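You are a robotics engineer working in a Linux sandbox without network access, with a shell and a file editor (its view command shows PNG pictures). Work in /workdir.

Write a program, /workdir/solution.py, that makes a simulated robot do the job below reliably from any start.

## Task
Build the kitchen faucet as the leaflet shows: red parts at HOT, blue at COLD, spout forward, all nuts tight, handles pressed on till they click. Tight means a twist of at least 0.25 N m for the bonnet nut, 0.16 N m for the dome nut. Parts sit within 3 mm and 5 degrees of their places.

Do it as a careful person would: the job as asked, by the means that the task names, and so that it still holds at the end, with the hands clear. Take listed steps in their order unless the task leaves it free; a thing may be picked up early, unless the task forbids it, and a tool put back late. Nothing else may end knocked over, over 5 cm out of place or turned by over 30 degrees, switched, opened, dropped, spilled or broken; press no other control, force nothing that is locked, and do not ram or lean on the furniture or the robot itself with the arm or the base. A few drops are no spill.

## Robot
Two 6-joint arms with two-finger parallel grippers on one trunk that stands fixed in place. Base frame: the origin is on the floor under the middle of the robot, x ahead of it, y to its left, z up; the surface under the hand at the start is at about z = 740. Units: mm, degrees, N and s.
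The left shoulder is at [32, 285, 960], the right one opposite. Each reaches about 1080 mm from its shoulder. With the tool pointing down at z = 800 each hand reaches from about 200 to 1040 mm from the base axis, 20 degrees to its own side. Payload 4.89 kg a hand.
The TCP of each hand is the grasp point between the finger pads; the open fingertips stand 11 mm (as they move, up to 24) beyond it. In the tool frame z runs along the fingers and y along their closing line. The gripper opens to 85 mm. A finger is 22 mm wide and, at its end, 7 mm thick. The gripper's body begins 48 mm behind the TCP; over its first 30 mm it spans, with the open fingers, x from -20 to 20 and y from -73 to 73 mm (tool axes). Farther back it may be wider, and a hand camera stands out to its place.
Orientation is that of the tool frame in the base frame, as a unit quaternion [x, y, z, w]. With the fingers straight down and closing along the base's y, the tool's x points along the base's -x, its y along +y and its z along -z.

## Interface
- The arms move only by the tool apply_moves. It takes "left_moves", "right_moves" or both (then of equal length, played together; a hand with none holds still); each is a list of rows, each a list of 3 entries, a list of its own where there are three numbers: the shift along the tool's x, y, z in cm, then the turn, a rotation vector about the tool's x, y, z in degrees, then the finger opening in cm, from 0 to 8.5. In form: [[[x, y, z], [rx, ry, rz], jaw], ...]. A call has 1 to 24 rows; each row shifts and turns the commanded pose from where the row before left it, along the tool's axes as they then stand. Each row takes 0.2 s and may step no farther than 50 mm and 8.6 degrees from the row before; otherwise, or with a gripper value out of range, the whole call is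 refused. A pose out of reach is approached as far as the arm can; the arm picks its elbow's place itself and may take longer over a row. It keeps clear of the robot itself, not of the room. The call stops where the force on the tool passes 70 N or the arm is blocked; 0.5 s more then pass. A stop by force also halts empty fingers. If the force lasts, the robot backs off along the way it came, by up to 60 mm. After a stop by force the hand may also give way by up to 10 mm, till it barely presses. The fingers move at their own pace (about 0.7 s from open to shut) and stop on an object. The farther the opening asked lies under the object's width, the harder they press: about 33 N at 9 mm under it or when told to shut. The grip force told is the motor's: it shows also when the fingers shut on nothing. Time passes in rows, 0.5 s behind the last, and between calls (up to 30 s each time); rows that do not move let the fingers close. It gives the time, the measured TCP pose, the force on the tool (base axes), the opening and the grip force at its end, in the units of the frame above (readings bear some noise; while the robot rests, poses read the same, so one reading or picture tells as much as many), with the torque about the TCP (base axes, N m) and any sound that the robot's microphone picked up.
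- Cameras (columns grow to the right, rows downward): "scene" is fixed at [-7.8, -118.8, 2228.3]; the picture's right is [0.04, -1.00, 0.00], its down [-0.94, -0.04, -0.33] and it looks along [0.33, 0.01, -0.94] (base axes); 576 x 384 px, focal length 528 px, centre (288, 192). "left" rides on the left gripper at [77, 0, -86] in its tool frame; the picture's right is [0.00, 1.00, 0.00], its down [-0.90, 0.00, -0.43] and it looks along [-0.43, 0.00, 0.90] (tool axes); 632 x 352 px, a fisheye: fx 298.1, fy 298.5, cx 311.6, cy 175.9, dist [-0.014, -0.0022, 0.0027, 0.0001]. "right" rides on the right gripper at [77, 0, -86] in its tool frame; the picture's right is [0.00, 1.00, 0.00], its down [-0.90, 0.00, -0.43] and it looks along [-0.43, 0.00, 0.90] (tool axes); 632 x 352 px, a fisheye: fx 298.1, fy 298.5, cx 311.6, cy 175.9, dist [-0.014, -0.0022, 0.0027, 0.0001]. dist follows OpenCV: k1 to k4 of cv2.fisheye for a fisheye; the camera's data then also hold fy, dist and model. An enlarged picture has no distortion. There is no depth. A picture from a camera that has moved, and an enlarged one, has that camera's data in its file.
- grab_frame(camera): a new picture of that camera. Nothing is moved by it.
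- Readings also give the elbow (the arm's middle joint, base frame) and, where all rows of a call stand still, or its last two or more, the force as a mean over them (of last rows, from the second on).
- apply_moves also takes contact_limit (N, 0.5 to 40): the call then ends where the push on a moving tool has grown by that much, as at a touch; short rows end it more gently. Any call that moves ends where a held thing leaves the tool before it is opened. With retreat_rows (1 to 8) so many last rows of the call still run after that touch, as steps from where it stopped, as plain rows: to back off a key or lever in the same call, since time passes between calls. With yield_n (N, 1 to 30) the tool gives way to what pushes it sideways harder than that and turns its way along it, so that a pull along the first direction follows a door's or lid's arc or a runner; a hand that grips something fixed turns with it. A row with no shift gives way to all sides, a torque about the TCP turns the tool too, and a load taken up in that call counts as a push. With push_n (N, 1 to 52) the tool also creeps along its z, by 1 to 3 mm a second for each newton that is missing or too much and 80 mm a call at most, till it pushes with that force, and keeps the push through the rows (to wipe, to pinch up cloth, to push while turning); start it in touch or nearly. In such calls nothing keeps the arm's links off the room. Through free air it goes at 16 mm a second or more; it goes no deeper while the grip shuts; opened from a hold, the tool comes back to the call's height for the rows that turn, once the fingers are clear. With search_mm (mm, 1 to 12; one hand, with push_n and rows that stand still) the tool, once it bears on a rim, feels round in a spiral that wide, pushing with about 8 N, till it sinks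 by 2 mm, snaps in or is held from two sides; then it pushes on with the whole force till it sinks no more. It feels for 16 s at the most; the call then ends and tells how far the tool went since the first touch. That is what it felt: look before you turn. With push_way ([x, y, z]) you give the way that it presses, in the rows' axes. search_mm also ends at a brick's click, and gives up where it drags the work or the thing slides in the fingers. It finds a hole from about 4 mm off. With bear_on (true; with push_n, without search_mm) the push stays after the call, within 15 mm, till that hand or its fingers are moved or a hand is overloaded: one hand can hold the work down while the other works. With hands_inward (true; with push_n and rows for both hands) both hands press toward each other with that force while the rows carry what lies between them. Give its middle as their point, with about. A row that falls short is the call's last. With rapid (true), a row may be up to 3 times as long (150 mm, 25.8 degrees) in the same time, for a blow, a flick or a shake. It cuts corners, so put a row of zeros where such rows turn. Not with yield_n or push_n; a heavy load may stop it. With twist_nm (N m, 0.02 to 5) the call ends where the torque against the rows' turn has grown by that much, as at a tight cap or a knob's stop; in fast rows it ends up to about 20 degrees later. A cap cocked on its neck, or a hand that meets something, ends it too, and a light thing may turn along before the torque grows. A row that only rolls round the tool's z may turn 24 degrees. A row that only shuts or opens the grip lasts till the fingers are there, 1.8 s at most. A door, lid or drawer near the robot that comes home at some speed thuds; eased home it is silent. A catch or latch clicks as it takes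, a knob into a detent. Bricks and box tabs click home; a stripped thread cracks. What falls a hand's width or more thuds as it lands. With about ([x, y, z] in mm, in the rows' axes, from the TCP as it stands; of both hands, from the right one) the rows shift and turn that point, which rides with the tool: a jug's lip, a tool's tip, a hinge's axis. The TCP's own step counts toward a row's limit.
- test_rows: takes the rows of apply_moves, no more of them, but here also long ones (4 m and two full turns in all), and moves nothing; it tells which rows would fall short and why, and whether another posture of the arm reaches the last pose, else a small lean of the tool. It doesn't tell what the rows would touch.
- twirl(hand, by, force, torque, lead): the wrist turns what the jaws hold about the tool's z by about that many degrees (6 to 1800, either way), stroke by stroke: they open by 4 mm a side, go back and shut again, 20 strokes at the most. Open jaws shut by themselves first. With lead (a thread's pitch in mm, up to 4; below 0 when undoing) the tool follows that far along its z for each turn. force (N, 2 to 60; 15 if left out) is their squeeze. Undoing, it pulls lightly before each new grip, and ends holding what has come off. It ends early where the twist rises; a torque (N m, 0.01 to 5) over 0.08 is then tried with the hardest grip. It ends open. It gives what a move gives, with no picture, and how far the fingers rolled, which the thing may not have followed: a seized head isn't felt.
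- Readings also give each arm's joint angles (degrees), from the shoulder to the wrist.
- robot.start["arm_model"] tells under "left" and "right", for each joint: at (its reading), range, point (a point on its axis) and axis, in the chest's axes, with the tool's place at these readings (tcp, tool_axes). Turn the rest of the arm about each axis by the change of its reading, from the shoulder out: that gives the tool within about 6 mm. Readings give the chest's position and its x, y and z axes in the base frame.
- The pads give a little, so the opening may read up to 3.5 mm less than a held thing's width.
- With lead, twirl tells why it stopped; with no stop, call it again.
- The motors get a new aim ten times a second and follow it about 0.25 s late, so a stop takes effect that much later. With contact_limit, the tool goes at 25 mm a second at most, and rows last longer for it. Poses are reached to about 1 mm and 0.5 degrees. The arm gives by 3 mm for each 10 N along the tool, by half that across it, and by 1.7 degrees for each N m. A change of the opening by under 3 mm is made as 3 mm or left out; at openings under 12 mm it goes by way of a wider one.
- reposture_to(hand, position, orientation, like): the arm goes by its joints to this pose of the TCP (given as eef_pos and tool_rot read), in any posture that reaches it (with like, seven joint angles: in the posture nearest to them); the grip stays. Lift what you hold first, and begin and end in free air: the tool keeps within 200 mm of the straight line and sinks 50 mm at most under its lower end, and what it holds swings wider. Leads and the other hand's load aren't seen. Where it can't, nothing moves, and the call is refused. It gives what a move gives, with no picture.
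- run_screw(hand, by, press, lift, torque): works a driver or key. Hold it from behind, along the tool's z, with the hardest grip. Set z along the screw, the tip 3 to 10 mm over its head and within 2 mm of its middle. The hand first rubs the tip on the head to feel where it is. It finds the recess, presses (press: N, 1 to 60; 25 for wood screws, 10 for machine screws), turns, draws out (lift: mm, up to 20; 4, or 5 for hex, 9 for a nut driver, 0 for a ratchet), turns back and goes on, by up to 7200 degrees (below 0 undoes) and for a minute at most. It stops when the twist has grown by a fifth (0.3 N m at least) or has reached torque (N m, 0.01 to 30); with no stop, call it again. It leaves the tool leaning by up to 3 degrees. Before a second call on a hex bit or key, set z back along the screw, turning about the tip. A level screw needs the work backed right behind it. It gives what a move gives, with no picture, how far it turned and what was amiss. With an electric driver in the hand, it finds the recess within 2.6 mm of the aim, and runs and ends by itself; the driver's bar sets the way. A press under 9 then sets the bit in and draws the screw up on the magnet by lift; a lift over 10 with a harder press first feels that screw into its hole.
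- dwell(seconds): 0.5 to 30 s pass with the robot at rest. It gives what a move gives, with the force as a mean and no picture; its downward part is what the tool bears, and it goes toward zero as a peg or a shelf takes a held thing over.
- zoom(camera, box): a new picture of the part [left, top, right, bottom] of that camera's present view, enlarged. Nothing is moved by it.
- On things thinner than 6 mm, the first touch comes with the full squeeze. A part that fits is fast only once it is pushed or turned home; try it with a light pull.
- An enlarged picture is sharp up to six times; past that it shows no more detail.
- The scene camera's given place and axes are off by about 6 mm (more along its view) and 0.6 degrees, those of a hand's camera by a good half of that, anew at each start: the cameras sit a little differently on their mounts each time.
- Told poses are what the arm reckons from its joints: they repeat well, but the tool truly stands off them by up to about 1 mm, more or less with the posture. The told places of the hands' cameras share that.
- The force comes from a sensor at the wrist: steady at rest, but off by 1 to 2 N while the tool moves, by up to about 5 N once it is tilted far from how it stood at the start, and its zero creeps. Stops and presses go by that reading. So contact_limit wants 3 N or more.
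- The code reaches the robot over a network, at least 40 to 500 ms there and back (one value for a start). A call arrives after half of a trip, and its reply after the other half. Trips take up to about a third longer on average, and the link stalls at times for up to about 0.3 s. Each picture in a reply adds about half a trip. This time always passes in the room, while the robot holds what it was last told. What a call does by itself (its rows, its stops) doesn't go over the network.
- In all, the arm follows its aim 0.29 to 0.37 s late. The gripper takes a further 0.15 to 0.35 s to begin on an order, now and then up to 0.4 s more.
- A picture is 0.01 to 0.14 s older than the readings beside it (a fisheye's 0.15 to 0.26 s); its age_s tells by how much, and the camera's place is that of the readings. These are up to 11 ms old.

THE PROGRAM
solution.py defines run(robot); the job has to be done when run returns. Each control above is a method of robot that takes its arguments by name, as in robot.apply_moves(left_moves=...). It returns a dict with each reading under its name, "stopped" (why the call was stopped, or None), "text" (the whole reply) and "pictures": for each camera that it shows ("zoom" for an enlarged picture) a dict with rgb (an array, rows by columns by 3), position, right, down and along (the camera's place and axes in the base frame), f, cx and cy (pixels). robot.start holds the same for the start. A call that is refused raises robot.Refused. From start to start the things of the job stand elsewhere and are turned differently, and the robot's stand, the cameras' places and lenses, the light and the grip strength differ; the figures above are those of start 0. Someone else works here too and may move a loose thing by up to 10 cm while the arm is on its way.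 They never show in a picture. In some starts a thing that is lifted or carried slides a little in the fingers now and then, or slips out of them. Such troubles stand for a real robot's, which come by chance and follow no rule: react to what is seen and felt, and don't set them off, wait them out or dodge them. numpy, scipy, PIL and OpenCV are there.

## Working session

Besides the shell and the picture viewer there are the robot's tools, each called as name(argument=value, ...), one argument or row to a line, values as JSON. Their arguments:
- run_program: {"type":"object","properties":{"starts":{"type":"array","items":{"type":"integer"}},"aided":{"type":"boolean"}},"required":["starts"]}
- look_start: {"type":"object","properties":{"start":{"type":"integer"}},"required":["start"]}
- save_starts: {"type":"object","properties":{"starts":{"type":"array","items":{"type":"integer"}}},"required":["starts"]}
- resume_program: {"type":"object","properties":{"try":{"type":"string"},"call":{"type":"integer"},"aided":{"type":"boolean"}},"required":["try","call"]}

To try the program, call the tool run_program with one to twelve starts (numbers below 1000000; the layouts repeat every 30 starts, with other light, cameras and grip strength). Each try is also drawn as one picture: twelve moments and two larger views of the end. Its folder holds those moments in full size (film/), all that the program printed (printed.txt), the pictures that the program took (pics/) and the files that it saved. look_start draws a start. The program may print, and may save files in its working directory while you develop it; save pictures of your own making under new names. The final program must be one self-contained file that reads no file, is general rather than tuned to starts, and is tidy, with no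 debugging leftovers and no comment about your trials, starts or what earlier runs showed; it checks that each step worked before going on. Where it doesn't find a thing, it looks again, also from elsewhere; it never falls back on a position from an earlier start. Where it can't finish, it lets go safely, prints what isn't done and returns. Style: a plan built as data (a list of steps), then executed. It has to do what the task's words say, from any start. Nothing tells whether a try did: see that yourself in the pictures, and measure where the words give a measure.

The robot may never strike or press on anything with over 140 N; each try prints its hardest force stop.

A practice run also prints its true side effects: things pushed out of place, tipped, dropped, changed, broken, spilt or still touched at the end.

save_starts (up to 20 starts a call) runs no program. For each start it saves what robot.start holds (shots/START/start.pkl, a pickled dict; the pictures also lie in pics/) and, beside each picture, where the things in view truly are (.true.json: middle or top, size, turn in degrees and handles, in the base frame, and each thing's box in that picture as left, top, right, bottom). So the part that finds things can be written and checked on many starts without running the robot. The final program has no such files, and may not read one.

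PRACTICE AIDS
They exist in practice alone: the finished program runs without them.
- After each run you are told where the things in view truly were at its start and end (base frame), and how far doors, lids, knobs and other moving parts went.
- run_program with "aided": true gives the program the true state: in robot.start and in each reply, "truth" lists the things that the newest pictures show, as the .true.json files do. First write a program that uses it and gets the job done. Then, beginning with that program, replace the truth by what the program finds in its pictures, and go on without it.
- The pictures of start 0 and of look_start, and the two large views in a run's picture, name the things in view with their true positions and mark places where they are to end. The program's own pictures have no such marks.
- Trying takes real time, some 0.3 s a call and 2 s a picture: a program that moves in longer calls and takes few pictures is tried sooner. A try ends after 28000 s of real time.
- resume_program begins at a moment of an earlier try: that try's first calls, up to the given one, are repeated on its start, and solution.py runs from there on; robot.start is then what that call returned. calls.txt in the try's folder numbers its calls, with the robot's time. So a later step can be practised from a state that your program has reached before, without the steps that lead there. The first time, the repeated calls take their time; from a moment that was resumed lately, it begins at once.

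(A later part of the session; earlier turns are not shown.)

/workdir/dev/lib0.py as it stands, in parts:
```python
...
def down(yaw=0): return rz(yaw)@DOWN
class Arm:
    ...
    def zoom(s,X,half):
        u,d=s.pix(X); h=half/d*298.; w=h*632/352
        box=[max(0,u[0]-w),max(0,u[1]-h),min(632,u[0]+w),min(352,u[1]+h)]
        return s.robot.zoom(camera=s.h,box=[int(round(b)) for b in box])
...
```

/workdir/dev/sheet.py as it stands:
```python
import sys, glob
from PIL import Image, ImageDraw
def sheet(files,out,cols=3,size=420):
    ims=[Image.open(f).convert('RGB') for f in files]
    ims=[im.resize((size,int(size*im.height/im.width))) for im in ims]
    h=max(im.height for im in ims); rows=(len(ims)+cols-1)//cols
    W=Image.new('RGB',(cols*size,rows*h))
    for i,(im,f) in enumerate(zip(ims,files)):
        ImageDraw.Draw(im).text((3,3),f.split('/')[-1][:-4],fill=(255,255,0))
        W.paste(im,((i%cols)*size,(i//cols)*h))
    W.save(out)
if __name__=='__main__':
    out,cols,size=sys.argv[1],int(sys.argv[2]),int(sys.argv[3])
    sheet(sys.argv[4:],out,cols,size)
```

```bash
cd /workdir; head -8 runs/006_start0/printed.txt; cat > t1.py <<'EOF'
import pickle, numpy as np, sys
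sys.path.insert(0,'dev')
from lib0 import *
np.set_printoptions(precision=2)
log=pickle.load(open('runs/006_start0/cal.pkl','rb'))
a=np.radians(25.5)
M=np.array([[0,1,0],[-np.cos(a),0,-np.sin(a)],[-np.sin(a),0,np.cos(a)]]).T
last=None
for e in log:
    c=e['pic']; p,R=e['read']
    C=np.array([c['right'],c['down'],c['along']]).T
    Rc=C@M.T
    print(e['hand'][0],e['name'],e['cmd'][0],e['cmd'][1],'read',p,'cam',c['position'],'mount',Rc.T@(c['position']-p),'drot',Rot.from_matrix(R.T@Rc).as_rotvec(degrees=True),'vs cmd',Rot.from_matrix(down(e['cmd'][1]).T@Rc).as_rotvec(degrees=True))
EOF
python3 t1.py | awk 'NR%2==1' | cut -c1-200
```

```text
[ 490.   -6. 1020.] left t 1.8 p [ 490.3   -5.9 1020. ] F [0.1 0.9 0.6] T [-0.14  0.01  0.03] open 85.1 gf 0.1 stop None
[ 490.   54. 1000.] left t 5.8 p [490.   53.8 999.1] F [ 0.1 -0.2 -0.2] T [0.04 0.   0.01] open 85.1 gf 0.0 stop None
[ 490.  -66. 1000.] left t 10.5 p [489.5 -25.9 999.3] F [ 0.1  0.5 -0.1] T [-0.06  0.03  0.  ] open 85.1 gf 0.0 stop None
[ 500. -106.  880.] left t 12.3 p [489.7 -26.9 998.4] F [-0.1  0.6  0. ] T [-0.08 -0.01  0.  ] open 85.1 gf 0.0 stop None
[ 480. -106.  880.] left t 14.2 p [488.8 -28.1 998.1] F [-0.3  0.7  0.2] T [-0.09 -0.05  0.  ] open 85.1 gf 0.0 stop None
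[480.  94. 880.] left t 16.1 p [488.8 -28.  998.1] F [-0.1  0.6  0.3] T [-0.09 -0.01 -0.01] open 85.1 gf 0.0 stop None
[500.  94. 880.] left t 20.8 p [500.6  93.9 880.2] F [ 0.  -0.3  0.5] T [ 0.04 -0.01  0.01] open 85.1 gf 0.0 stop None
[500.  94. 880.] left t 25.3 p [500.1  92.  880.3] F [0.1 0.4 0.3] T [-0.06  0.01  0.01] open 85.1 gf 0.0 stop None
l hot [ 490.   -6. 1020.] 0 read [ 490.3   -5.9 1020. ] cam [ 413.5   -4.8 1106.3] mount [ 76.65   1.08 -86.42] drot [ 0.15 -0.1  -0.03] vs cmd [ 0.04 -0.1  -0.03]
l hot [ 490.   54. 1000.] -90 read [490.   53.8 999.1] cam [ 490.1  131.4 1085. ] mount [ 77.42   0.03 -86.06] drot [-0.11  0.04  0.01] vs cmd [-0.11 -0.12  0.17]
l hot [ 490.  -66. 1000.] 90 read [489.5 -25.9 999.3] cam [ 557.2  -62.5 1085.1] mount [ 76.96  -0.71 -85.79] drot [0.07 0.06 0.  ] vs cmd [  0.26  -0.15 -61.4 ]
l hot [ 500. -106.  880.] 90 read [489.7 -26.9 998.4] cam [ 556.7  -64.3 1084.1] mount [ 76.72  -0.37 -85.72] drot [0.08 0.05 0.04] vs cmd [  0.27  -0.17 -60.89]
l hot [ 480. -106.  880.] 0 read [488.8 -28.1 998.1] cam [ 555.9  -65.3 1084.2] mount [ 76.7   -0.58 -86.11] drot [0.08 0.04 0.03] vs cmd [   0.09   -0.4  -150.89]
l hot [480.  94. 880.] 0 read [488.8 -28.  998.1] cam [ 555.9  -65.3 1084.2] mount [ 76.75  -0.5  -86.11] drot [0.08 0.04 0.03] vs cmd [   0.09   -0.4  -150.89]
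l hot [500.  94. 880.] -90 read [500.6  93.9 880.2] cam [501.  171.1 966.2] mount [ 77.36   0.32 -85.85] drot [-0.13  0.11  0.04] vs cmd [-0.13  0.11  0.2 ]
l hot [500.  94. 880.] 90 read [500.1  92.  880.3] cam [572.3  67.7 966.6] mount [ 76.66  -0.16 -85.89] drot [0.09 0.14 0.01] vs cmd [  0.6   -0.02 -71.8 ]
l p0 [500.  94. 880.] 90 read [500.1  92.  880.3] cam [572.4  67.7 966.7] mount [ 76.75  -0.15 -85.98] drot [ 0.08  0.15 -0.02] vs cmd [  0.6   -0.01 -71.82]
l cold [ 500. -106.  880.] -90 read [ 500.  -106.3  879.4] cam [499.9 -29.2 965.8] mount [ 77.46   0.13 -86.07] drot [-0.07 -0.08  0.07] vs cmd [-0.07  0.24 -0.09]
l cold [590.  95. 880.] 0 read [590.2  95.8 879. ] cam [513.3  96.9 965.2] mount [ 76.79   0.34 -86.29] drot [-0.09 -0.07  0.05] vs cmd [ 0.25 -0.07  0.28]
l p1 [590.  95. 880.] 0 read [590.2  95.8 879. ] cam [513.3  96.9 965.2] mount [ 76.8    0.3  -86.29] drot [-0.12 -0.07  0.11] vs cmd [ 0.23 -0.07  0.34]
l p1 [590.  -6. 900.] 0 read [591.   -7.  899.9] cam [514.2  -7.2 986.3] mount [ 76.79   0.39 -86.41] drot [ 0.11 -0.12  0.05] vs cmd [-0.23 -0.01 -0.18]
l p1 [ 590. -107.  880.] 0 read [ 590.6 -106.   880.8] cam [ 513.  -104.9  966.5] mount [ 76.99   0.65 -86.25] drot [-0.07 -0.06 -0.06] vs cmd [ 0.05 -0.41  0.28]
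r hot [ 490.   -6. 1020.] 0 read [ 490.8   -7.  1020.2] cam [ 413.7   -6.9 1106.1] mount [ 76.86  -0.04 -86.11] drot [-0.02 -0.04  0.01] vs cmd [-0.02 -0.16  0.13]
r hot [ 490.   54. 1000.] -90 read [489.6  54.4 999.6] cam [ 489.4  131.1 1085.7] mount [ 76.68  -0.25 -86.12] drot [-0.12  0.15 -0.03] vs cmd [ 0.21 -0.01 -0.19]
r hot [ 490.  -66. 1000.] 90 read [489.4 -65.4 999.8] cam [ 488.8 -142.2 1086. ] mount [ 76.57   0.05 -86.4 ] drot [ 0.08 -0.07  0.07] vs cmd [ 0.16 -0.15  0.23]
r cold [ 500. -106.  880.] 90 read [ 499.4 -105.8  879.7] cam [ 500.  -182.5  965.9] mount [ 76.56  -0.17 -86.33] drot [ 0.23 -0.01  0.01] vs cmd [-0.01 -0.09 -0.31]
r hot [ 480. -106.  880.] 0 read [ 480.7 -106.1  879.4] cam [ 403.3 -105.7  965.3] mount [ 76.91   0.24 -86.33] drot [-0.03  0.02 -0.07] vs cmd [-0.03 -0.32  0.16]
r hot [480.  94. 880.] 0 read [479.1  94.5 879.6] cam [402.8  94.4 966.1] mount [ 76.63  -0.16 -86.21] drot [-0.18 -0.13 -0.  ] vs cmd [-0.06  0.22  0.11]
r hot [500.  94. 880.] -90 read [500.2  93.6 880.3] cam [499.9 170.4 966.5] mount [ 76.84   0.14 -86.17] drot [-0.19  0.03  0.07] vs cmd [-0.35  0.03  0.07]
r hot [500.  94. 880.] 90 read [500.8  93.6 879.6] cam [500.6  16.6 965.6] mount [ 76.71   0.38 -86.25] drot [ 0.07 -0.03  0.11] vs cmd [ 0.07 -0.19 -0.21]
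r hot [ 500. -106.  880.] -90 read [499.8 -32.3 879.8] cam [569.9  -1.  965.9] mount [ 76.61  -0.21 -86.25] drot [-0.12  0.12  0.09] vs cmd [-0.   -0.14 66.19]
r p1 [ 500. -106.  880.] -90 read [499.8 -32.3 879.8] cam [569.9  -1.  966. ] mount [ 76.62  -0.27 -86.35] drot [-0.12  0.12  0.12] vs cmd [-0.   -0.14 66.22]
r hot [590.  95. 880.] 0 read [499.6 -31.2 880.1] cam [569.9   0.2 966. ] mount [ 76.82  -0.25 -86.05] drot [-0.03  0.13 -0.01] vs cmd [  0.13  -0.16 156.22]
r p1 [590.  95. 880.] 0 read [499.6 -31.2 880.1] cam [569.9   0.2 966.1] mount [ 76.82  -0.26 -86.15] drot [-0.02  0.14 -0.01] vs cmd [  0.13  -0.15 156.23]
r hot [590.  -6. 900.] 0 read [499.5 -30.2 879.9] cam [569.7   0.9 965.9] mount [ 76.65  -0.04 -86.12] drot [-0.01  0.16 -0.01] vs cmd [  0.1   -0.13 156.22]
r p1 [590.  -6. 900.] 0 read [499.5 -30.2 879.9] cam [569.7   0.9 966. ] mount [ 76.65  -0.05 -86.21] drot [-0.01  0.16 -0.01] vs cmd [  0.1   -0.12 156.22]
r hot [ 590. -107.  880.] 0 read [498.8 -29.  880. ] cam [568.    3.1 966.3] mount [ 76.55  -0.36 -86.05] drot [-0.03  0.11  0.01] vs cmd [ -0.48  -0.96 156.22]
r p1 [ 590. -107.  880.] 0 read [498.8 -29.  880. ] cam [568.1   3.1 966.3] mount [ 76.64  -0.34 -86.06] drot [-0.01  0.1   0.02] vs cmd [ -0.47  -0.95 156.23]
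```

```bash
cd /workdir; cat > t2.py <<'EOF'
import pickle, numpy as np, sys, cv2
sys.path.insert(0,'dev')
from lib0 import *
from scipy.optimize import least_squares
np.set_printoptions(precision=2)
log=pickle.load(open('runs/006_start0/cal.pkl','rb'))
a=np.radians(25.5)
M=np.array([[0,1,0],[-np.cos(a),0,-np.sin(a)],[-np.sin(a),0,np.cos(a)]]).T
def cam(c):
    C=np.array([c['right'],c['down'],c['along']]).T
    u,s,v=np.linalg.svd(C); return np.array(c['position']),u@v
def proj(c,pos,C,X):
    v=(X-pos)@C; return np.stack([c['cx']+c['f']*v[...,0]/v[...,2],c['cy']+c['f']*v[...,1]/v[...,2]],-1)
obs=[];tiles=[]
for e in log:
    if e['name'][0]=='p': continue
    c=e['pic']; pos,C=cam(c); X=e['X']
    gx,gy=np.meshgrid(np.arange(-22,22,0.2),np.arange(-42,42,0.2),indexing='ij')
    G=X+np.stack([gx,gy,0*gx],-1); uv=(proj(c,pos,C,G)-0.5).astype(np.float32)
    im=cv2.remap(c['rgb'],uv[...,0],uv[...,1],cv2.INTER_LINEAR).astype(float)
    tiles.append(im)
    f=(im[...,0]-im[...,2])/(im.sum(-1)+30)*(1 if e['name']=='hot' else -1)
    bg=np.median(f); hi=np.percentile(f,97); w=np.clip(((f-bg)/(hi-bg)-0.5)*4+0.5,0,1)
    P=(G*w[...,None]).sum((0,1))/w.sum()
    print(e['hand'],e['name'],P,w.sum()*0.04)
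    obs.append((e,proj(c,pos,C,P),w.sum()*0.04))
n=len(tiles); 
while len(tiles)%5: tiles.append(tiles[0]*0)
cv2.imwrite('pics/a.png',cv2.resize(np.vstack([np.hstack(tiles[i:i+5]) for i in range(0,len(tiles),5)]).astype(np.uint8)[...,::-1],None,fx=0.5,fy=0.5))
pickle.dump(obs,open('obs.pkl','wb'))
EOF
python3 t2.py
```

```text
left hot [499.11 101.85 770.  ] 362.79464067113923
left cold [ 492.66 -109.81  770.  ] 260.61727030231856
left hot [502.72 102.65 770.  ] 372.5206366262863
left cold [ 495.95 -108.91  770.  ] 257.89339889789704
left hot [505.27 101.92 770.  ] 373.2521178116422
left cold [ 498.36 -110.03  770.  ] 265.19915927830465
left hot [504.95 102.12 770.  ] 373.96358839079215
left cold [ 498.41 -110.13  770.  ] 264.92193329263233
left hot [505.1  102.22 770.  ] 374.5507266589908
left cold [ 498.54 -110.06  770.  ] 265.317653402244
left hot [505.1  102.21 770.  ] 374.71608086705936
left cold [ 498.55 -110.05  770.  ] 265.1013700171915
left hot [502.71  97.41 770.  ] 390.88652264841085
left hot [501.82  96.76 770.  ] 397.29669971366224
left cold [ 495.18 -119.46  770.  ] 235.31910141766727
left cold [ 495.42 -104.51  770.  ] 280.8035975404567
left cold [ 487.19 -119.9   770.  ] 223.77200968653253
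left hot [494.44 104.41 770.  ] 377.55823874077475
left hot [494.16 112.66 770.  ] 313.2478534327181
right hot [503.66  98.56 770.  ] 336.5153618735505
right cold [ 497.65 -105.33  770.  ] 235.0437130890147
right hot [503.56  96.36 770.  ] 339.9353163904514
right cold [ 497.59 -107.59  770.  ] 234.78074252597796
right hot [501.75 100.05 770.  ] 338.52119532856005
right cold [ 495.73 -104.22  770.  ] 241.1000004263561
right cold [ 495.4  -103.44  770.  ] 243.21011660971425
right hot [503.38 101.39 770.  ] 309.464437403734
right cold [ 497.69 -104.48  770.  ] 237.80039732288947
right hot [504.91  97.44 770.  ] 337.9979460627707
right cold [ 498.73 -107.77  770.  ] 221.76995311692824
right hot [503.33  95.54 770.  ] 339.3019384978264
right hot [501.99  98.32 770.  ] 344.1416759936312
right hot [500.97  97.72 770.  ] 328.29730040935516
right cold [ 494.73 -107.13  770.  ] 238.52055076408047
right hot [500.9   97.89 770.  ] 328.20591016945116
right cold [ 494.8  -107.11  770.  ] 238.6839212047416
right hot [500.82  97.62 770.  ] 327.9594580608745
right cold [ 494.75 -107.27  770.  ] 238.30764145715142
right hot [500.97  97.75 770.  ] 328.0940905415313
right cold [ 494.96 -107.06  770.  ] 238.20505508366693
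```

View /workdir/pics/a.png

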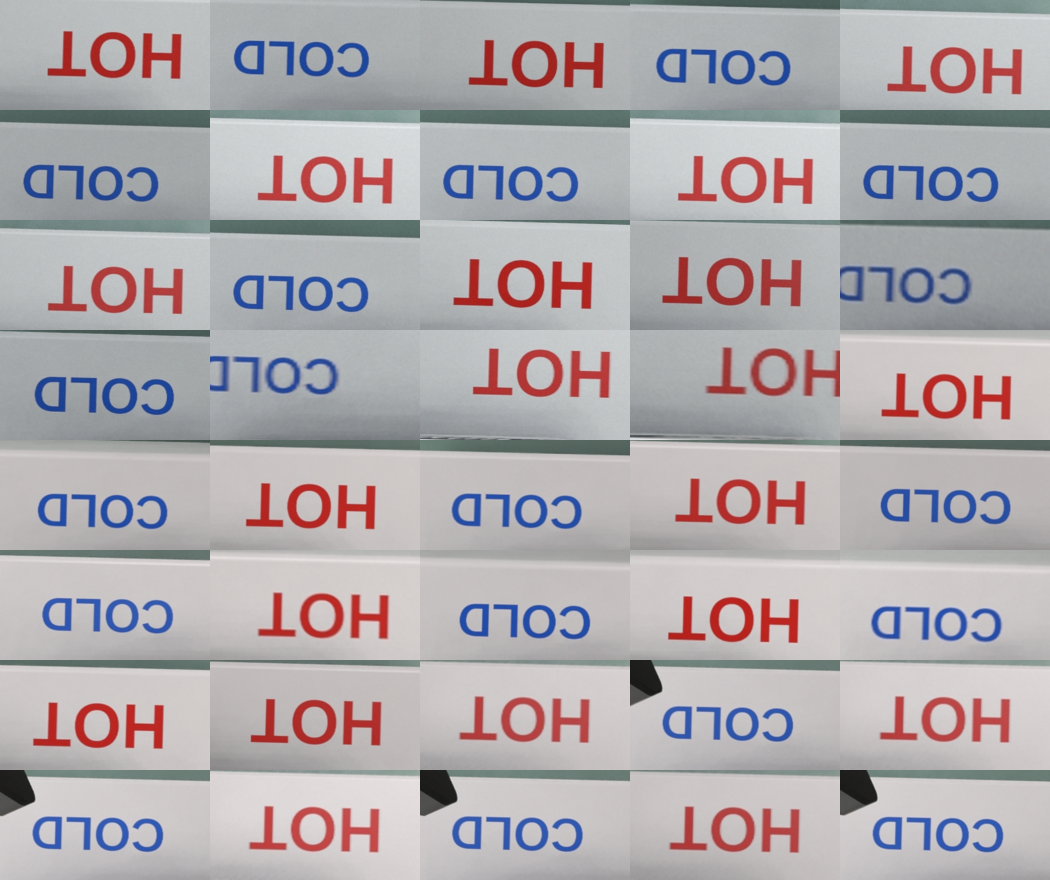

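```bash
cd /workdir; cat > t2.py <<'EOF'
import pickle, numpy as np, sys, cv2
sys.path.insert(0,'dev')
from lib0 import *
from scipy.optimize import least_squares
np.set_printoptions(precision=2)
log=pickle.load(open('runs/006_start0/cal.pkl','rb'))
a=np.radians(25.5)
M=np.array([[0,1,0],[-np.cos(a),0,-np.sin(a)],[-np.sin(a),0,np.cos(a)]]).T
def cam(c):
    C=np.array([c['right'],c['down'],c['along']]).T
    u,s,v=np.linalg.svd(C); return np.array(c['position']),u@v
def proj(c,pos,C,X):
    v=(X-pos)@C; return np.stack([c['cx']+c['f']*v[...,0]/v[...,2],c['cy']+c['f']*v[...,1]/v[...,2]],-1)
obs=[]
for e in log:
    if e['name'][0]=='p': continue
    c=e['pic']; pos,C=cam(c); X=e['X']
    gx,gy=np.meshgrid(np.arange(-22,22,0.15),np.arange(-55,55,0.15),indexing='ij')
    G=X+np.stack([gx,gy,0*gx],-1); uv=(proj(c,pos,C,G)-0.5).astype(np.float32)
    im=cv2.remap(c['rgb'],uv[...,0],uv[...,1],cv2.INTER_LINEAR).astype(np.float32)
    f=(im[...,0]-im[...,2])*(1 if e['name']=='hot' else -1)
    f=cv2.GaussianBlur(f,(0,0),1); f-=np.median(f)
    hi=cv2.dilate(f,np.ones((21,21))); m=(f>0.5*hi)&(f>30)
    n,lab,st,cen=cv2.connectedComponentsWithStats(m.astype(np.uint8))
    ks=sorted([k for k in range(1,n) if st[k,4]*0.0225>25],key=lambda k:-cen[k,0])
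    if len(ks)!=len(e['name']): print('skip',e['name'],len(ks)); continue
    for i,k in enumerate(ks):
        P=G[lab==k].mean(0)
        obs.append((e,i+(0 if e['name']=='hot' else 3),proj(c,pos,C,P),P))
for h in ('left','right'):
  for mode in ('cam','tcp'):
    O=[o for o in obs if o[0]['hand']==h]
    P0=np.array([np.mean([o[3] for o in O if o[1]==i],0) for i in range(7)])
    def res(x):
        dt,dR=x[:3],Rot.from_rotvec(x[3:6],degrees=True).as_matrix(); P=np.c_[x[7:].reshape(7,2),np.full(7,x[6])]
        r=[]
        for e,i,uv,_ in O:
            c=e['pic']; pos,C=cam(c); R=C@M.T
            if mode=='tcp': pos=e['read'][0]+R@[76.7,0,-86.1]
            pos=pos+R@dt; C=R@dR@M
            d=np.linalg.norm(P[i]-pos)
            r+=list((proj(c,pos,C,P[i])-uv)/c['f']*d)
        return np.r_[r,(x[6]-770)*10]
    s=least_squares(res,np.r_[np.zeros(6),770,P0[:,:2].ravel()],loss='soft_l1',f_scale=0.2)
    r=s.fun[:-1].reshape(-1,2)
    print(h,mode,s.x[:7],'rms',np.sqrt((r**2).mean()).round(3),'\n',s.x[7:].reshape(7,2).T)
    if mode=='cam':
        seen={}
        for o,q in zip(O,r): seen.setdefault(id(o[0]),[o[0]]).append(q)
        print(' '.join(f"{v[0]['name']}{np.mean(v[1:],0)}" for v in seen.values()))
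EOF
python3 t2.py
```

```text
left cam [ -5.22  -1.17  16.1   -0.26  -0.28   0.1  770.  ] rms 0.166 
 [[ 501.95  501.47  503.4   496.2   495.78  493.81  495.03]
 [ 112.82   94.16   76.67  -83.85  -98.64 -109.82 -123.6 ]]
hot[-0.2  -0.11] cold[ 0.03 -0.19] hot[-0.12  0.38] cold[-0.15  0.16] hot[-0.04  0.16] cold[ 0.12 -0.11] hot[-0.12 -0.14] cold[0.01 0.01] hot[-0.01 -0.08] cold[0.05 0.1 ] hot[-0.03 -0.08] cold[0.06 0.11] hot[0.02 0.16] hot[ 0.01 -0.19] cold[-0.19 -0.17] cold[ 0.01 -0.04] cold[0.02 0.15] hot[ 0.66 -0.15] hot[0.16 0.1 ]
left tcp [ -5.14  -1.    15.63  -0.23  -0.23   0.07 770.  ] rms 0.18 
 [[ 501.74  501.26  503.2   496.12  495.72  493.74  494.97]
 [ 112.38   93.71   76.2   -84.57  -99.39 -110.59 -124.4 ]]
right cam [ -0.06   0.3    3.4    0.07   0.07   0.35 770.  ] rms 0.158 
 [[ 502.69  502.18  504.05  496.7   496.25  494.26  495.46]
 [ 112.66   93.94   76.42  -84.15  -98.95 -110.1  -123.91]]
hot[ 0.04 -0.17] cold[ 0.06 -0.06] hot[-0.3   0.18] cold[-0.17  0.21] hot[ 0.3 -0.1] cold[0.17 0.05] cold[ 0.1  -0.01] hot[-0.32  0.3 ] cold[ 0.07 -0.05] hot[-0.01 -0.06] cold[0.14 0.1 ] hot[-0.09  0.13] hot[-0.47 -0.01] hot[-0.2  -0.03] cold[ 0.12 -0.11] hot[0.05 0.01] cold[ 0.11 -0.04] hot[-0.26 -0.24] cold[ 0.   -0.13] hot[-0.12 -0.01] cold[0.09 0.1 ]
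right tcp [  0.18   0.28   2.96   0.09   0.04   0.32 770.  ] rms 0.169 
 [[ 502.73  502.23  504.09  496.79  496.35  494.36  495.56]
 [ 112.78   94.01   76.46  -84.37  -99.19 -110.37 -124.2 ]]
```

```bash
mkdir -p /workdir/dev/src; cd /workdir; cat > dev/src/00_head.py <<'EOF'
"""Builds the kitchen faucet as its leaflet shows.

Lengths are in mm, angles in degrees, forces in N; places are in the base frame.
"""
import itertools
from dataclasses import dataclass, field

import cv2
import numpy as np
from scipy import ndimage
from scipy.optimize import least_squares
from scipy.spatial.transform import Rotation

TABLE = 740.0
UP = np.array([0.0, 0.0, 1.0])
DOWNWARD = np.diag([-1.0, 1.0, -1.0])


class Setback(Exception):
    """Something did not work out; the step may be tried again."""


# ---------------------------------------------------------------- geometry

def turn(vector):
    """Rotation matrix of a rotation vector."""
    return Rotation.from_rotvec(np.asarray(vector, float), degrees=True).as_matrix()


def turn_of(matrix):
    return Rotation.from_matrix(matrix).as_rotvec(degrees=True)


def unit(vector):
    vector = np.asarray(vector, float)
    return vector / np.maximum(np.linalg.norm(vector, axis=-1, keepdims=True), 1e-9)


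def wrap(angle):
    return (angle + 180.0) % 360.0 - 180.0


def heading(vector):
    return np.degrees(np.arctan2(vector[1], vector[0]))


def angle_between(a, b):
    return np.degrees(np.arccos(np.clip(unit(a) @ unit(b), -1.0, 1.0)))


def swing(a, b):
    """The least rotation that takes direction a to direction b."""
    axis = np.cross(a, b)
    if np.linalg.norm(axis) < 1e-6:
        axis = np.cross(a, [0.6, 0.48, 0.64])
    return turn(unit(axis) * angle_between(a, b))


def at(place, z):
    return np.array([place[0], place[1], z], float)


def gap(a, b):
    """Level distance between two places."""
    return float(np.hypot(a[0] - b[0], a[1] - b[1]))


def tool(yaw=0.0, lean=0.0):
    """Tool axes with the fingers down; a lean swings their tips away from the camera's side."""
    return turn(UP * yaw) @ turn([0.0, -lean, 0.0]) @ DOWNWARD


def yaw_of(axes):
    """How far tool axes are turned about the vertical, whatever their lean."""
    return heading(-(swing(axes[:, 2], -UP) @ axes[:, 0]))
EOF
cat > dev/src/10_hand.py <<'EOF'


# ---------------------------------------------------------------- pictures

CAMERA_PLACE = np.array([76.7, 0.0, -86.1])
CAMERA_AXES = turn([0.0, -25.5, 0.0]) @ np.array([[0.0, -1.0, 0.0], [1.0, 0.0, 0.0], [0.0, 0.0, 1.0]])


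class View:
    """An enlarged picture of a hand camera, with the hand's pose and opening."""

    def __init__(self, picture, opening, mount):
        self.rgb = np.asarray(picture["rgb"])
        self.focal = picture["f"]
        self.middle = np.array([picture["cx"], picture["cy"]]) - 0.5
        u, _, v = np.linalg.svd(np.array([picture[key] for key in ("right", "down", "along")]).T)
        self.tool_axes = u @ v @ CAMERA_AXES.T
        self.tool_place = np.array(picture["position"]) - self.tool_axes @ CAMERA_PLACE
        self.opening = opening
        self.mount_at(mount)

    def mount_at(self, mount):
        """Places the camera on the tool, given its shift and turn from the drawing."""
        self.place = self.tool_place + self.tool_axes @ (CAMERA_PLACE + mount[:3])
        self.axes = self.tool_axes @ turn(mount[3:]) @ CAMERA_AXES

    def project(self, points):
        local = (points - self.place) @ self.axes
        return self.middle + self.focal * local[..., :2] / np.maximum(local[..., 2:], 1e-3)

    def on_level(self, pixels, z):
        """Where the rays through the pixels meet the height z."""
        flat = (np.asarray(pixels, float) - self.middle) / self.focal
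        rays = np.concatenate([flat, np.ones_like(flat[..., :1])], -1) @ self.axes.T
        return self.place + rays * (z - self.place[2]) / rays[..., 2:]


# ---------------------------------------------------------------- hands

def tip_length(opening):
    """How far the fingertips stand beyond the TCP."""
    return float(np.interp(opening, [10, 20, 30, 40, 50, 60, 70, 85],
                           [24.6, 24.4, 23.8, 22.8, 21.2, 19.2, 16.5, 11.1]))


class Hand:
    def __init__(self, robot, name):
        self.robot, self.name = robot, name
        self.side = 1.0 if name == "left" else -1.0
        self.lens = robot.start["pictures"][name]
        self.base = np.array(robot.start["arm_model"][name]["point"][0])
        self.mount = np.zeros(6)
        self.jaw = 85.0
        self.read(robot.start)

    def read(self, reply):
        self.reply = reply
        self.place = np.array(reply[self.name + "_eef_pos"], float)
        self.axes = Rotation.from_quat(reply[self.name + "_tool_rot"]).as_matrix()
        self.force = np.array(reply[self.name + "_wrist_force"], float)
        self.opening = reply[self.name + "_opening"]
        return reply

    def rows(self, stops, jaw, stride=45.0, swivel=8.0):
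        """Rows through stops (place, axes); the wrist never turns through its back."""
        place, axes, rows = self.place, self.axes, []
        for next_place, next_axes in stops:
            yaws = yaw_of(axes), yaw_of(next_axes)
            upright = turn(-UP * yaws[0]) @ axes
            tilt = turn_of(upright.T @ turn(-UP * yaws[1]) @ next_axes)
            sweep = abs(yaws[1] - yaws[0]) + np.linalg.norm(tilt)
            count = int(np.ceil(max(np.linalg.norm(next_place - place) / stride, sweep / swivel, 0.5)))
            shift = (next_place - place) / count
            for share in np.arange(1, count + 1) / count:
                reached = turn(UP * (yaws[0] + share * (yaws[1] - yaws[0]))) @ upright @ turn(tilt * share)
                rows.append([(shift @ axes / 10).tolist(), turn_of(axes.T @ reached).tolist(), jaw / 10])
                axes = reached
            place = next_place
        return rows

    def play(self, rows, **options):
        for first in range(0, len(rows), 24):
            self.read(self.robot.apply_moves(**{self.name + "_moves": rows[first:first + 24]}, **options))
            if self.reply["stopped"]:
                break
        return self.reply

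    def move(self, place, axes=None, stride=45.0, **options):
        axes = self.axes if axes is None else axes
        return self.play(self.rows([(np.asarray(place, float), axes)], self.jaw, stride), **options)

    def hold(self, count=1, **options):
        return self.play([[[0, 0, 0], [0, 0, 0], self.jaw / 10]] * count, **options)

    def set_jaw(self, opening):
        self.jaw = float(np.clip(opening, 0.0, 85.0))
        return self.hold()

    def look(self, point, radius):
        """An enlarged picture that shows about that radius round a point."""
        axes = self.axes @ turn(self.mount[3:]) @ CAMERA_AXES
        local = (point - self.place - self.axes @ (CAMERA_PLACE + self.mount[:3])) @ axes
        off_axis = np.arctan2(np.hypot(*local[:2]), local[2])
        middle = np.array([self.lens["cx"], self.lens["cy"]]) + self.lens["f"] * off_axis * unit(local[:2])
        half = max(self.lens["f"] * np.arctan(radius / np.linalg.norm(local)), 52.0)
        size = np.array(self.lens["rgb"].shape[1::-1])
        half = np.minimum(half, size / 2)
        middle = np.clip(middle, half, size - half)
        box = [int(round(edge)) for edge in (*(middle - half), *(middle + half))]
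        picture = self.robot.zoom(camera=self.name, box=box)["pictures"]["zoom"]
        return View(picture, self.opening, self.mount)
EOF
cat > dev/core.py <<'EOF'
import glob as _g
for _f in sorted(_g.glob('/workdir/dev/src/*.py')):
    exec(compile(open(_f).read(), _f, 'exec'))
import pickle
np.set_printoptions(precision=2, suppress=True, linewidth=200)
def truth(r,name):
    return [t for t in r['truth'] if t['name']==name]
def dump(views,name):
    pickle.dump(views,open(name,'wb'))
EOF
cat > solution.py <<'EOF'
import sys, os, re
sys.path.insert(0,'/workdir/dev')
from core import *
def run(robot):
    L,R=Hand(robot,'left'),Hand(robot,'right')
    things={(t['name'],tuple(t['centre'])):t for t in robot.start['truth']}
    log=[]
    def keep(tag,H,v,**kw): log.append(dict(tag=tag,hand=H.name,view=v,**kw))
    for H in (L,R): H.move([430,H.side*430,1080],tool())
    for H in (L,R):
        for x,y in ((430,430),(620,400),(520,130),(400,130)):
            H.move([x,H.side*y,1080],tool())
            v=H.look(np.array([x+70.,H.side*y,TABLE]),330); keep('survey',H,v); print(v.focal,v.middle,v.rgb.shape)
        H.move([430,H.side*430,1080],tool())
    b=truth(robot.start,'faucet body')[0]; c=np.array(b['centre']); Rb=turn(UP*(b['yaw']+90))
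    hot=c+Rb@[-51,99,-19]; cold=c+Rb@[-51,-99,-19]
    P=[c+Rb@[0,101.6,15],c+Rb@[0,0,49],c+Rb@[0,-101.6,15]]
    for H in (L,R):
        s=H.side; near,far=(hot,cold) if s>0 else (cold,hot)
        mid=(hot+cold)/2
        for (p,yaw,ws) in ((at(mid,1000),-90*s,(hot,cold)),(at(mid,1000),90*s,(hot,cold)),(at(far,870),90*s,(far,)),(at(far,870),0,(far,)),(at(near,870),0,(near,)),(at(near,870),-90*s,(near,)),(at(near,870),90*s,(near,))):
            H.move(p,tool(yaw)); print(H.place-p,H.reply['stopped'])
            for w in ws: keep('cal',H,H.look(w,48),word='hot' if w is hot else 'cold',X=w)
        for i in (0,1,2):
            for dx,dz,yaw,lean in ((20,70,0,0),(0,45,0,25),(50,70,0,-15)):
                H.move(P[i]+[dx,0,dz],tool(yaw,lean)); keep('post',H,H.look(P[i]-[0,0,10],35),i=i,X=P[i])
        H.move(at(H.place,950))
        H.move([430,H.side*430,1080],tool())
    # touches
    for H in (L,R):
        for q in (mid,mid+Rb@[-60,0,0],c+Rb@[0,50,0]):
            H.move(at(q,900),tool()); H.set_jaw(20); H.move(at(q,820))
            H.move(at(q,760),stride=2,contact_limit=4); H.hold(2); print('touch',H.name,H.place,H.force,H.place[2]-tip_length(20))
            H.move(at(q,900))
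        # repeatability of small moves
        for d in (40,20,10,5,2,-2,-5,-10,-20,-40):
            p0,A0=H.place,H.axes; H.move(p0+UP*d); print(d,H.place-p0-UP*d,turn_of(A0.T@H.axes))
        H.move([430,H.side*430,1080],tool()); H.set_jaw(85)
    dump((log,list(things.values())),'log.pkl')
EOF
```

```text
(no output)
```

run_program(
  starts=[0],
  aided=true,
)

```text
start 0: the program ran to its end; ended at 237 s after 154 calls; force stops 0; side effects: none; picture: runs/007_start0/film.png
truly, at the start (base frame, mm): faucet body middle [550.0, -6.0, 789.0], turned -92.0 degrees; seat washer middle [649.0, 276.0, 743.0], turned 86.0 degrees; hot cartridge middle [448.0, -299.0, 763.0], turned 35.0 degrees; valve cover middle [539.0, 249.0, 758.0], turned -104.0 degrees; seat washer middle [422.0, -232.0, 743.0], turned -57.0 degrees; cold cartridge middle [433.0, 389.0, 763.0], turned -40.0 degrees; valve cover middle [737.0, -255.0, 758.0], turned 166.0 degrees; slip ring middle [386.0, 95.0, 757.0], turned -90.0 degrees; swing spout middle [669.0, -508.0, 775.0], turned 0.0 degrees; slip ring middle [386.0, 25.0, 757.0], turned -90.0 degrees; bonnet nut middle [386.0, 233.0, 747.0], turned -74.0 degrees; hot handle middle [368.0, -357.0, 753.0], turned -131.0 degrees; bonnet nut middle [356.0, -142.0, 747.0], turned -54.0 degrees; cold handle middle [444.0, 307.0, 753.0], turned -100.0 degrees; dome nut middle [675.0, 349.0, 751.0], turned -85.0 degrees; spout rest middle [620.0, -428.0, 763.0], turned -105.0 degrees
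truly, at the end (base frame, mm): faucet body middle [550.0, -6.0, 789.0], turned -92.0 degrees; seat washer middle [649.0, 276.0, 743.0], turned 86.0 degrees; hot cartridge middle [448.0, -299.0, 763.0], turned 35.0 degrees; valve cover middle [539.0, 249.0, 758.0], turned -104.0 degrees; seat washer middle [422.0, -232.0, 743.0], turned -57.0 degrees; cold cartridge middle [433.0, 389.0, 763.0], turned -40.0 degrees; valve cover middle [737.0, -255.0, 758.0], turned 166.0 degrees; slip ring middle [386.0, 95.0, 757.0], turned -90.0 degrees; swing spout middle [669.0, -508.0, 775.0], turned 0.0 degrees; slip ring middle [386.0, 25.0, 757.0], turned -90.0 degrees; bonnet nut middle [386.0, 233.0, 747.0], turned -74.0 degrees; hot handle middle [368.0, -357.0, 753.0], turned -131.0 degrees; bonnet nut middle [356.0, -142.0, 747.0], turned -54.0 degrees; cold handle middle [444.0, 307.0, 753.0], turned -100.0 degrees; dome nut middle [675.0, 349.0, 751.0], turned -85.0 degrees; spout rest middle [620.0, -428.0, 763.0], turned -105.0 degrees
361.5 [320.4 315.1] (632, 632, 3)
362.9 [316.8 315.1] (632, 632, 3)
361.5 [315.6 315.1] (632, 632, 3)
361.5 [315.6 315.1] (632, 632, 3)
362.9 [314.3 315.1] (632, 632, 3)
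360.1 [314.3 315.1] (632, 632, 3)
361.5 [315.6 315.1] (632, 632, 3)
362.9 [316.8 315.1] (632, 632, 3)
[ 2.67  1.52 -1.2 ] None
[ 0.27 -0.88  0.1 ] None
[-0.08 -0.24  0.1 ] None
[ 0.02 -0.34  0.6 ] None
[0.21 0.58 0.3 ] None
[ 0.01 -0.52  0.7 ] None
[-0.29 -0.12  0.6 ] None
[ 0.77  0.02 -2.1 ] None
[ 1.27 -0.58  0.6 ] None
[-0.39 -0.12  0.  ] None
[-0.19 -0.32  0.1 ] None
[-0.58  1.16 -1.8 ] None
[-0.58 -0.74  1.5 ] None
[-0.38 -0.34 -1.1 ] None
touch left [499.9  -3.8 800.5] [0.1 0.3 0.5] 776.1
touch left [439.5  -1.2 764.7] [-0.1  0.3  0.8] 740.3000000000001
touch left [551.2  44.2 814.6] [0.  0.6 0.4] 790.2
40 [ 0.  -0.2  0.3] [ 0.11  0.23 -0.  ]
20 [ 0.1  0.  -0.1] [-0.    0.11  0.  ]
10 [ 0.1 -0.1  0.2] [ 0.   -0.11 -0.  ]
5 [-0.1  0.1  0.3] [0. 0. 0.]
2 [ 0.2  0.  -0.5] [0. 0. 0.]
-2 [-0.2 -0.2  0.3] [-0.    0.11  0.  ]
-5 [ 0.   0.2 -0.6] [0. 0. 0.]
-10 [0.  0.1 0.4] [0. 0. 0.]
-20 [-0.6 -0.5  0. ] [ 0.   -0.11 -0.  ]
-40 [ 0.3 -0.2 -0.2] [-0.    0.11  0.  ]
touch right [499.6  -4.1 800.1] [ 0.2  0.  -0.3] 775.7
touch right [439.1  -1.8 764.1] [-0.1 -0.1  0. ] 739.7
touch right [551.6  43.5 814.2] [ 0.3 -0.3 -0.2] 789.8000000000001
40 [0.3 0.4 0.4] [0. 0. 0.]
20 [-0.1  0.   0.1] [0. 0. 0.]
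10 [-0.1  0.  -0.1] [0. 0. 0.]
5 [0.  0.  0.2] [0. 0. 0.]
2 [0.2 0.  0.1] [0. 0. 0.]
-2 [-0.1  0.  -0.4] [0. 0. 0.]
-5 [ 0.1  0.  -0.5] [0. 0. 0.]
-10 [0.  0.  0.3] [0. 0. 0.]
-20 [-0.2 -0.1  0.1] [0. 0. 0.]
-40 [-0.2 -0.1 -0.2] [0. 0. 0.]
```

```bash
cd /workdir; d=$(ls -d runs/* | tail -1); head -42 $d/printed.txt; python3 dev/sheet.py pics/a.png 4 420 $(ls $d/pics/*zoom.png | head -8)
```

```text
361.5 [320.4 315.1] (632, 632, 3)
362.9 [316.8 315.1] (632, 632, 3)
361.5 [315.6 315.1] (632, 632, 3)
361.5 [315.6 315.1] (632, 632, 3)
362.9 [314.3 315.1] (632, 632, 3)
360.1 [314.3 315.1] (632, 632, 3)
361.5 [315.6 315.1] (632, 632, 3)
362.9 [316.8 315.1] (632, 632, 3)
[ 2.67  1.52 -1.2 ] None
[ 0.27 -0.88  0.1 ] None
[-0.08 -0.24  0.1 ] None
[ 0.02 -0.34  0.6 ] None
[0.21 0.58 0.3 ] None
[ 0.01 -0.52  0.7 ] None
[-0.29 -0.12  0.6 ] None
[ 0.77  0.02 -2.1 ] None
[ 1.27 -0.58  0.6 ] None
[-0.39 -0.12  0.  ] None
[-0.19 -0.32  0.1 ] None
[-0.58  1.16 -1.8 ] None
[-0.58 -0.74  1.5 ] None
[-0.38 -0.34 -1.1 ] None
touch left [499.9  -3.8 800.5] [0.1 0.3 0.5] 776.1
touch left [439.5  -1.2 764.7] [-0.1  0.3  0.8] 740.3000000000001
touch left [551.2  44.2 814.6] [0.  0.6 0.4] 790.2
40 [ 0.  -0.2  0.3] [ 0.11  0.23 -0.  ]
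20 [ 0.1  0.  -0.1] [-0.    0.11  0.  ]
10 [ 0.1 -0.1  0.2] [ 0.   -0.11 -0.  ]
5 [-0.1  0.1  0.3] [0. 0. 0.]
2 [ 0.2  0.  -0.5] [0. 0. 0.]
-2 [-0.2 -0.2  0.3] [-0.    0.11  0.  ]
-5 [ 0.   0.2 -0.6] [0. 0. 0.]
-10 [0.  0.1 0.4] [0. 0. 0.]
-20 [-0.6 -0.5  0. ] [ 0.   -0.11 -0.  ]
-40 [ 0.3 -0.2 -0.2] [-0.    0.11  0.  ]
touch right [499.6  -4.1 800.1] [ 0.2  0.  -0.3] 775.7
touch right [439.1  -1.8 764.1] [-0.1 -0.1  0. ] 739.7
touch right [551.6  43.5 814.2] [ 0.3 -0.3 -0.2] 789.8000000000001
40 [0.3 0.4 0.4] [0. 0. 0.]
20 [-0.1  0.   0.1] [0. 0. 0.]
10 [-0.1  0.  -0.1] [0. 0. 0.]
5 [0.  0.  0.2] [0. 0. 0.]
```

View /workdir/pics/a.png

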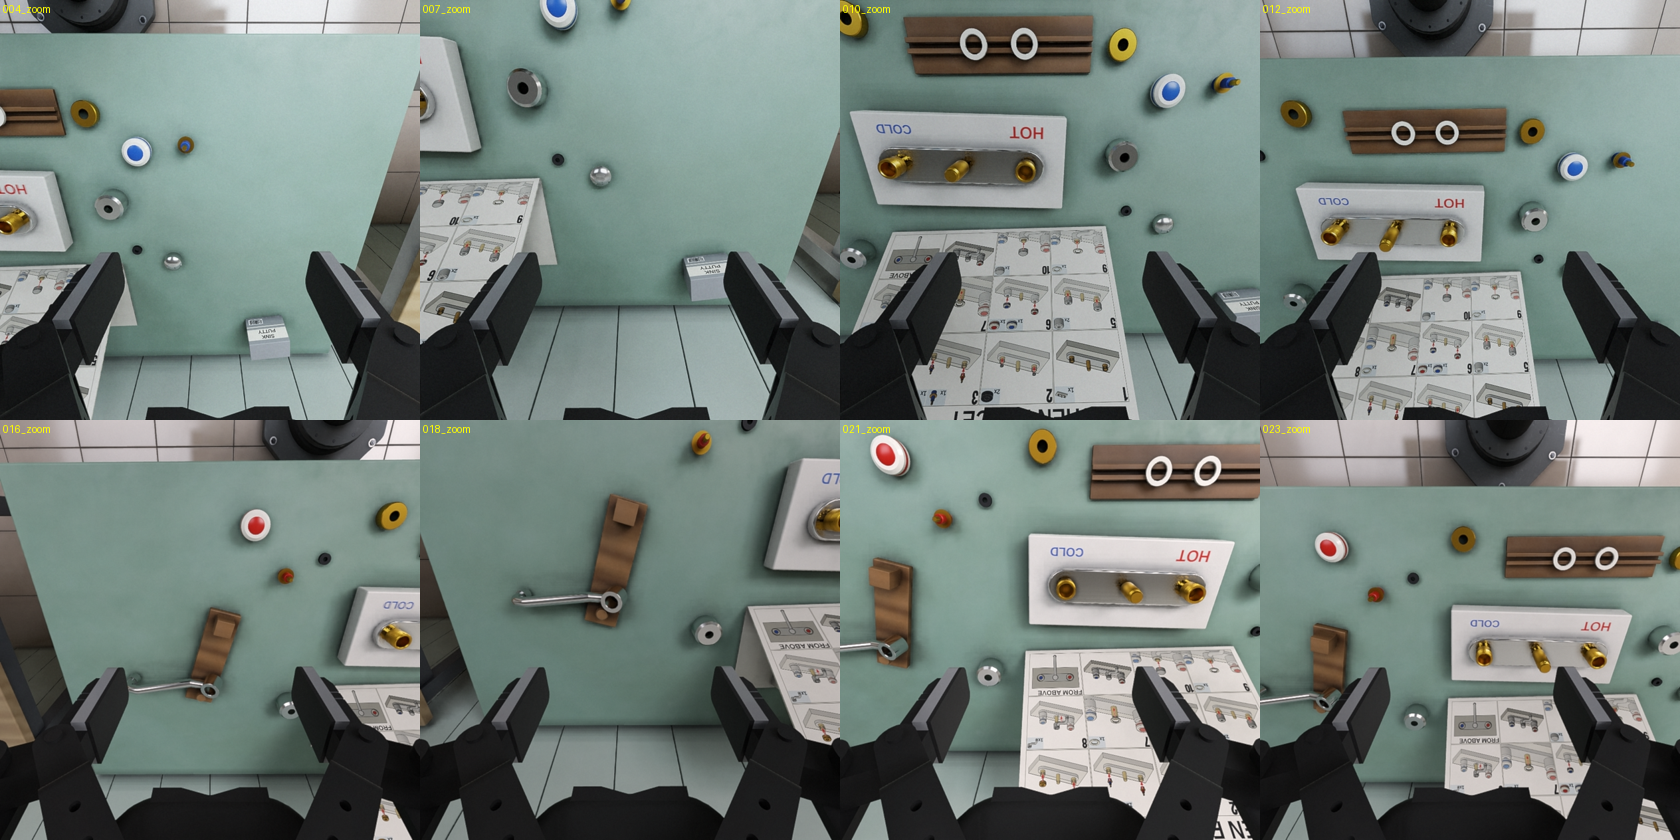

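```bash
cd /workdir; cat > dev/src/30_calib.py <<'EOF'


# ---------------------------------------------------------------- camera calibration

BLOCK_TOP = TABLE + 36.0
WORDS = {"HOT": 1.0, "COLD": -1.0}


def level_grid(middle, half_x, half_y, step, z, yaw=0.0):
    """Points of a level rectangle, rows along its x and columns along its y."""
    x, y = np.meshgrid(np.arange(-half_x, half_x + 1e-6, step), np.arange(-half_y, half_y + 1e-6, step),
                       indexing="ij")
    return at(middle, z) + np.stack([x, y, np.zeros_like(x)], -1) @ turn(UP * yaw).T


def sample(image, pixels):
    pixels = pixels.astype(np.float32)
    return cv2.remap(image, pixels[..., 0], pixels[..., 1], cv2.INTER_LINEAR, borderMode=cv2.BORDER_REPLICATE)


def letters(view, word, place, yaw):
    """Pixels of the middles of a word's letters in reading order, or None."""
    step = 0.2
    grid = level_grid(place, 22, 52, step, BLOCK_TOP, yaw)
    patch = sample(view.rgb, view.project(grid)).astype(np.float32)
    patch /= np.percentile(patch, 70, axis=(0, 1))
    ink = cv2.GaussianBlur(WORDS[word] * (patch[..., 0] - patch[..., 2]), (0, 0), 1.0)
    ink -= np.median(ink)
    inked = (ink > 0.5 * cv2.dilate(ink, np.ones((17, 17)))) & (ink > 0.3 * ink.max())
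    count, labels, stats, middles = cv2.connectedComponentsWithStats(inked.astype(np.uint8))
    found = [k for k in range(1, count) if 25 < stats[k, cv2.CC_STAT_AREA] * step ** 2 < 200
             and 10 < stats[k, cv2.CC_STAT_HEIGHT] * step < 25]
    if len(found) != len(word):
        return None
    found.sort(key=lambda k: -middles[k, 0])
    return view.project(np.array([grid[labels == k].mean(0) for k in found]))


def solve_mount(sightings):
    """The camera's mount that makes all sightings (view, word, pixels) of the letters agree.

    Gives the mount, the letters' places by word, and the misfit.
    """
    def places(view, pixels, mount):
        view.mount_at(mount)
        return view.on_level(pixels, BLOCK_TOP)

    def means(mount):
        return {word: np.mean([places(v, p, mount) for v, w, p in sightings if w == word], 0) for word in WORDS}

    def misfit(mount):
        mean = means(mount)
        errors = [(places(v, p, mount) - mean[w])[:, :2].ravel() for v, w, p in sightings]
        return np.concatenate(errors + [mount * [0.02, 0.02, 0.01, 0.2, 0.2, 0.2]])

    result = least_squares(misfit, np.zeros(6))
    result = least_squares(misfit, result.x, loss="soft_l1", f_scale=0.2)
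    return result.x, means(result.x), float(np.sqrt(np.mean(result.fun ** 2)))
EOF
cat > t2.py <<'EOF'
import sys; sys.path.insert(0,'dev')
from core import *
log,things=pickle.load(open('runs/007_start0/log.pkl','rb'))
M={}
for h in ('left','right'):
    S=[]
    for e in log:
        if e['tag']=='cal' and e['hand']==h:
            px=letters(e['view'],e['word'].upper(),e['X'],-2)
            if px is None: print('miss'); continue
            S.append((e['view'],e['word'].upper(),px))
    m,pl,r=solve_mount(S); print(h,m,r,pl['HOT'].mean(0),pl['COLD'].mean(0)); M[h]=m
    for k in range(0,len(S)): print('  drop',k,solve_mount(S[:k]+S[k+1:])[0])
print({k:v.round(3).tolist() for k,v in M.items()})
pickle.dump(M,open('dev/mount0.pkl','wb'))
EOF
python3 t2.py
cat > solution.py <<'EOF'
import sys, os, re
sys.path.insert(0,'/workdir/dev')
from core import *
def run(robot):
    L,R=Hand(robot,'left'),Hand(robot,'right')
    M=pickle.load(open('/workdir/dev/mount0.pkl','rb')); L.mount,R.mount=M['left'],M['right']
    log=[]
    def keep(tag,H,v,**kw): log.append(dict(tag=tag,hand=H.name,view=v,**kw))
    R.move([500,-400,1080],tool())
    for name,xy,w,tipz,h,yaw in (('washer',(649,276),20,743,6,0),('cartridge',(433,389),15,765,45,0),('cover',(539,249),50,760,36,0),('nut',(386,233),39,746,15,-90),('handle',(444,307),45,748,26,-45),('dome',(675,349),36,746,23,0),('ring',(386,95),36,753,4,-90)):
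        foot=755 if name=='ring' else 740
        X=at(xy,foot+h/2)
        L.move(at(xy,900),tool(yaw)); L.set_jaw(85)
        for dx,dz,lean in ((40,60,-10),(0,40,0),(0,50,20)):
            L.move(at(xy,foot+h+dz)+turn(UP*yaw)@[dx,0,0],tool(yaw,lean)); keep('table',L,L.look(X,35),name=name,X=at(xy,foot))
        L.move(at(xy,foot+h+40),tool(yaw)); L.set_jaw(w+16)
        g=at(xy,tipz+tip_length(w)); L.move(g,tool(yaw),stride=10); L.set_jaw(w-4); L.hold(2); print(name,L.opening,L.reply['left_grasp_force'],L.force)
        gp,gA=L.place,L.axes
        L.move(at(xy,900),stride=25); print('  lifted',L.opening,L.force)
        keep('held',L,L.look(L.place+L.axes[:,2]*20,35),name=name,X=L.place+(at(xy,foot)-gp))
        L.move([560,60,960],tool(-90,90),stride=30); T=L.place+L.axes[:,2]*20
        A=tool(90,-25.5); R.move(T+[0,-20,190]-A@CAMERA_PLACE,A); keep('side',R,R.look(T,35),name=name,X=T,L=(L.place,L.axes))
        A=tool(90,45); R.move(T+[0,-190,60]-A@CAMERA_PLACE,A); keep('under',R,R.look(T,35),name=name,X=T,L=(L.place,L.axes))
        R.move([500,-300,1080],tool(90))
        L.move(at(xy,900),tool(yaw),stride=30); L.move(g+UP*15); L.move(g,stride=5); L.set_jaw(w+16); L.move(at(xy,900))
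    L.move([430,430,1080],tool())
    X=np.array([680,-500,780.])
    for yaw,lean,d in ((0,-25,250),(0,0,220),(0,40,230),(90,20,260),(-90,20,260),(0,50,230)):
        A=tool(yaw,lean); R.move(at(R.place,1000)); R.move(at(X,1000),A); R.move(X-(A@CAMERA_AXES)@[0,-40,d]-A@CAMERA_PLACE,A); print(R.place,R.reply['stopped']); keep('spout',R,R.look(X,125),X=X)
    dump((log,None),'log.pkl')
EOF
```

```text
miss
left [-5.1  -1.26 10.79 -0.28 -0.36  0.13] 0.42023772156040284 [502.36  94.87 776.  ] [ 495.17 -103.94  776.  ]
  drop 0 [-4.83 -1.96  9.75 -0.79 -0.33  0.77]
  drop 1 [-4.76 -1.38 10.54 -0.3  -0.42  0.03]
  drop 2 [-5.15 -0.92 10.79 -0.2  -0.34  0.17]
  drop 3 [-5.2  -1.32 10.52 -0.3  -0.33  0.1 ]
  drop 4 [-5.07 -1.34 10.87 -0.3  -0.37  0.11]
  drop 5 [-5.1  -1.33 10.58 -0.29 -0.35  0.11]
  drop 6 [-5.05 -1.43 10.88 -0.33 -0.38  0.15]
  drop 7 [-5.14 -1.1  10.73 -0.27 -0.35  0.16]
right [-0.16  0.38 -2.79  0.06  0.08  0.41] 0.16376855091817774 [503.14  94.38 776.  ] [ 495.67 -104.33  776.  ]
  drop 0 [ 0.06  0.54 -2.84  0.09  0.04  0.47]
  drop 1 [-0.14  0.41 -2.71  0.1   0.08  0.34]
  drop 2 [-0.11  0.29 -2.8   0.02  0.08  0.44]
  drop 3 [-0.47 -0.23 -2.46 -0.07  0.14  0.27]
  drop 4 [-0.18  0.36 -3.03  0.04  0.1   0.45]
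  drop 5 [-0.18  0.54 -2.61  0.07  0.08  0.46]
  drop 6 [-0.14  0.42 -2.83  0.06  0.08  0.41]
  drop 7 [-0.23  0.64 -2.53  0.11  0.09  0.36]
  drop 8 [-0.26  0.16 -2.78  0.02  0.1   0.37]
{'left': [-5.096, -1.257, 10.794, -0.284, -0.365, 0.127], 'right': [-0.161, 0.382, -2.789, 0.056, 0.084, 0.41]}
```

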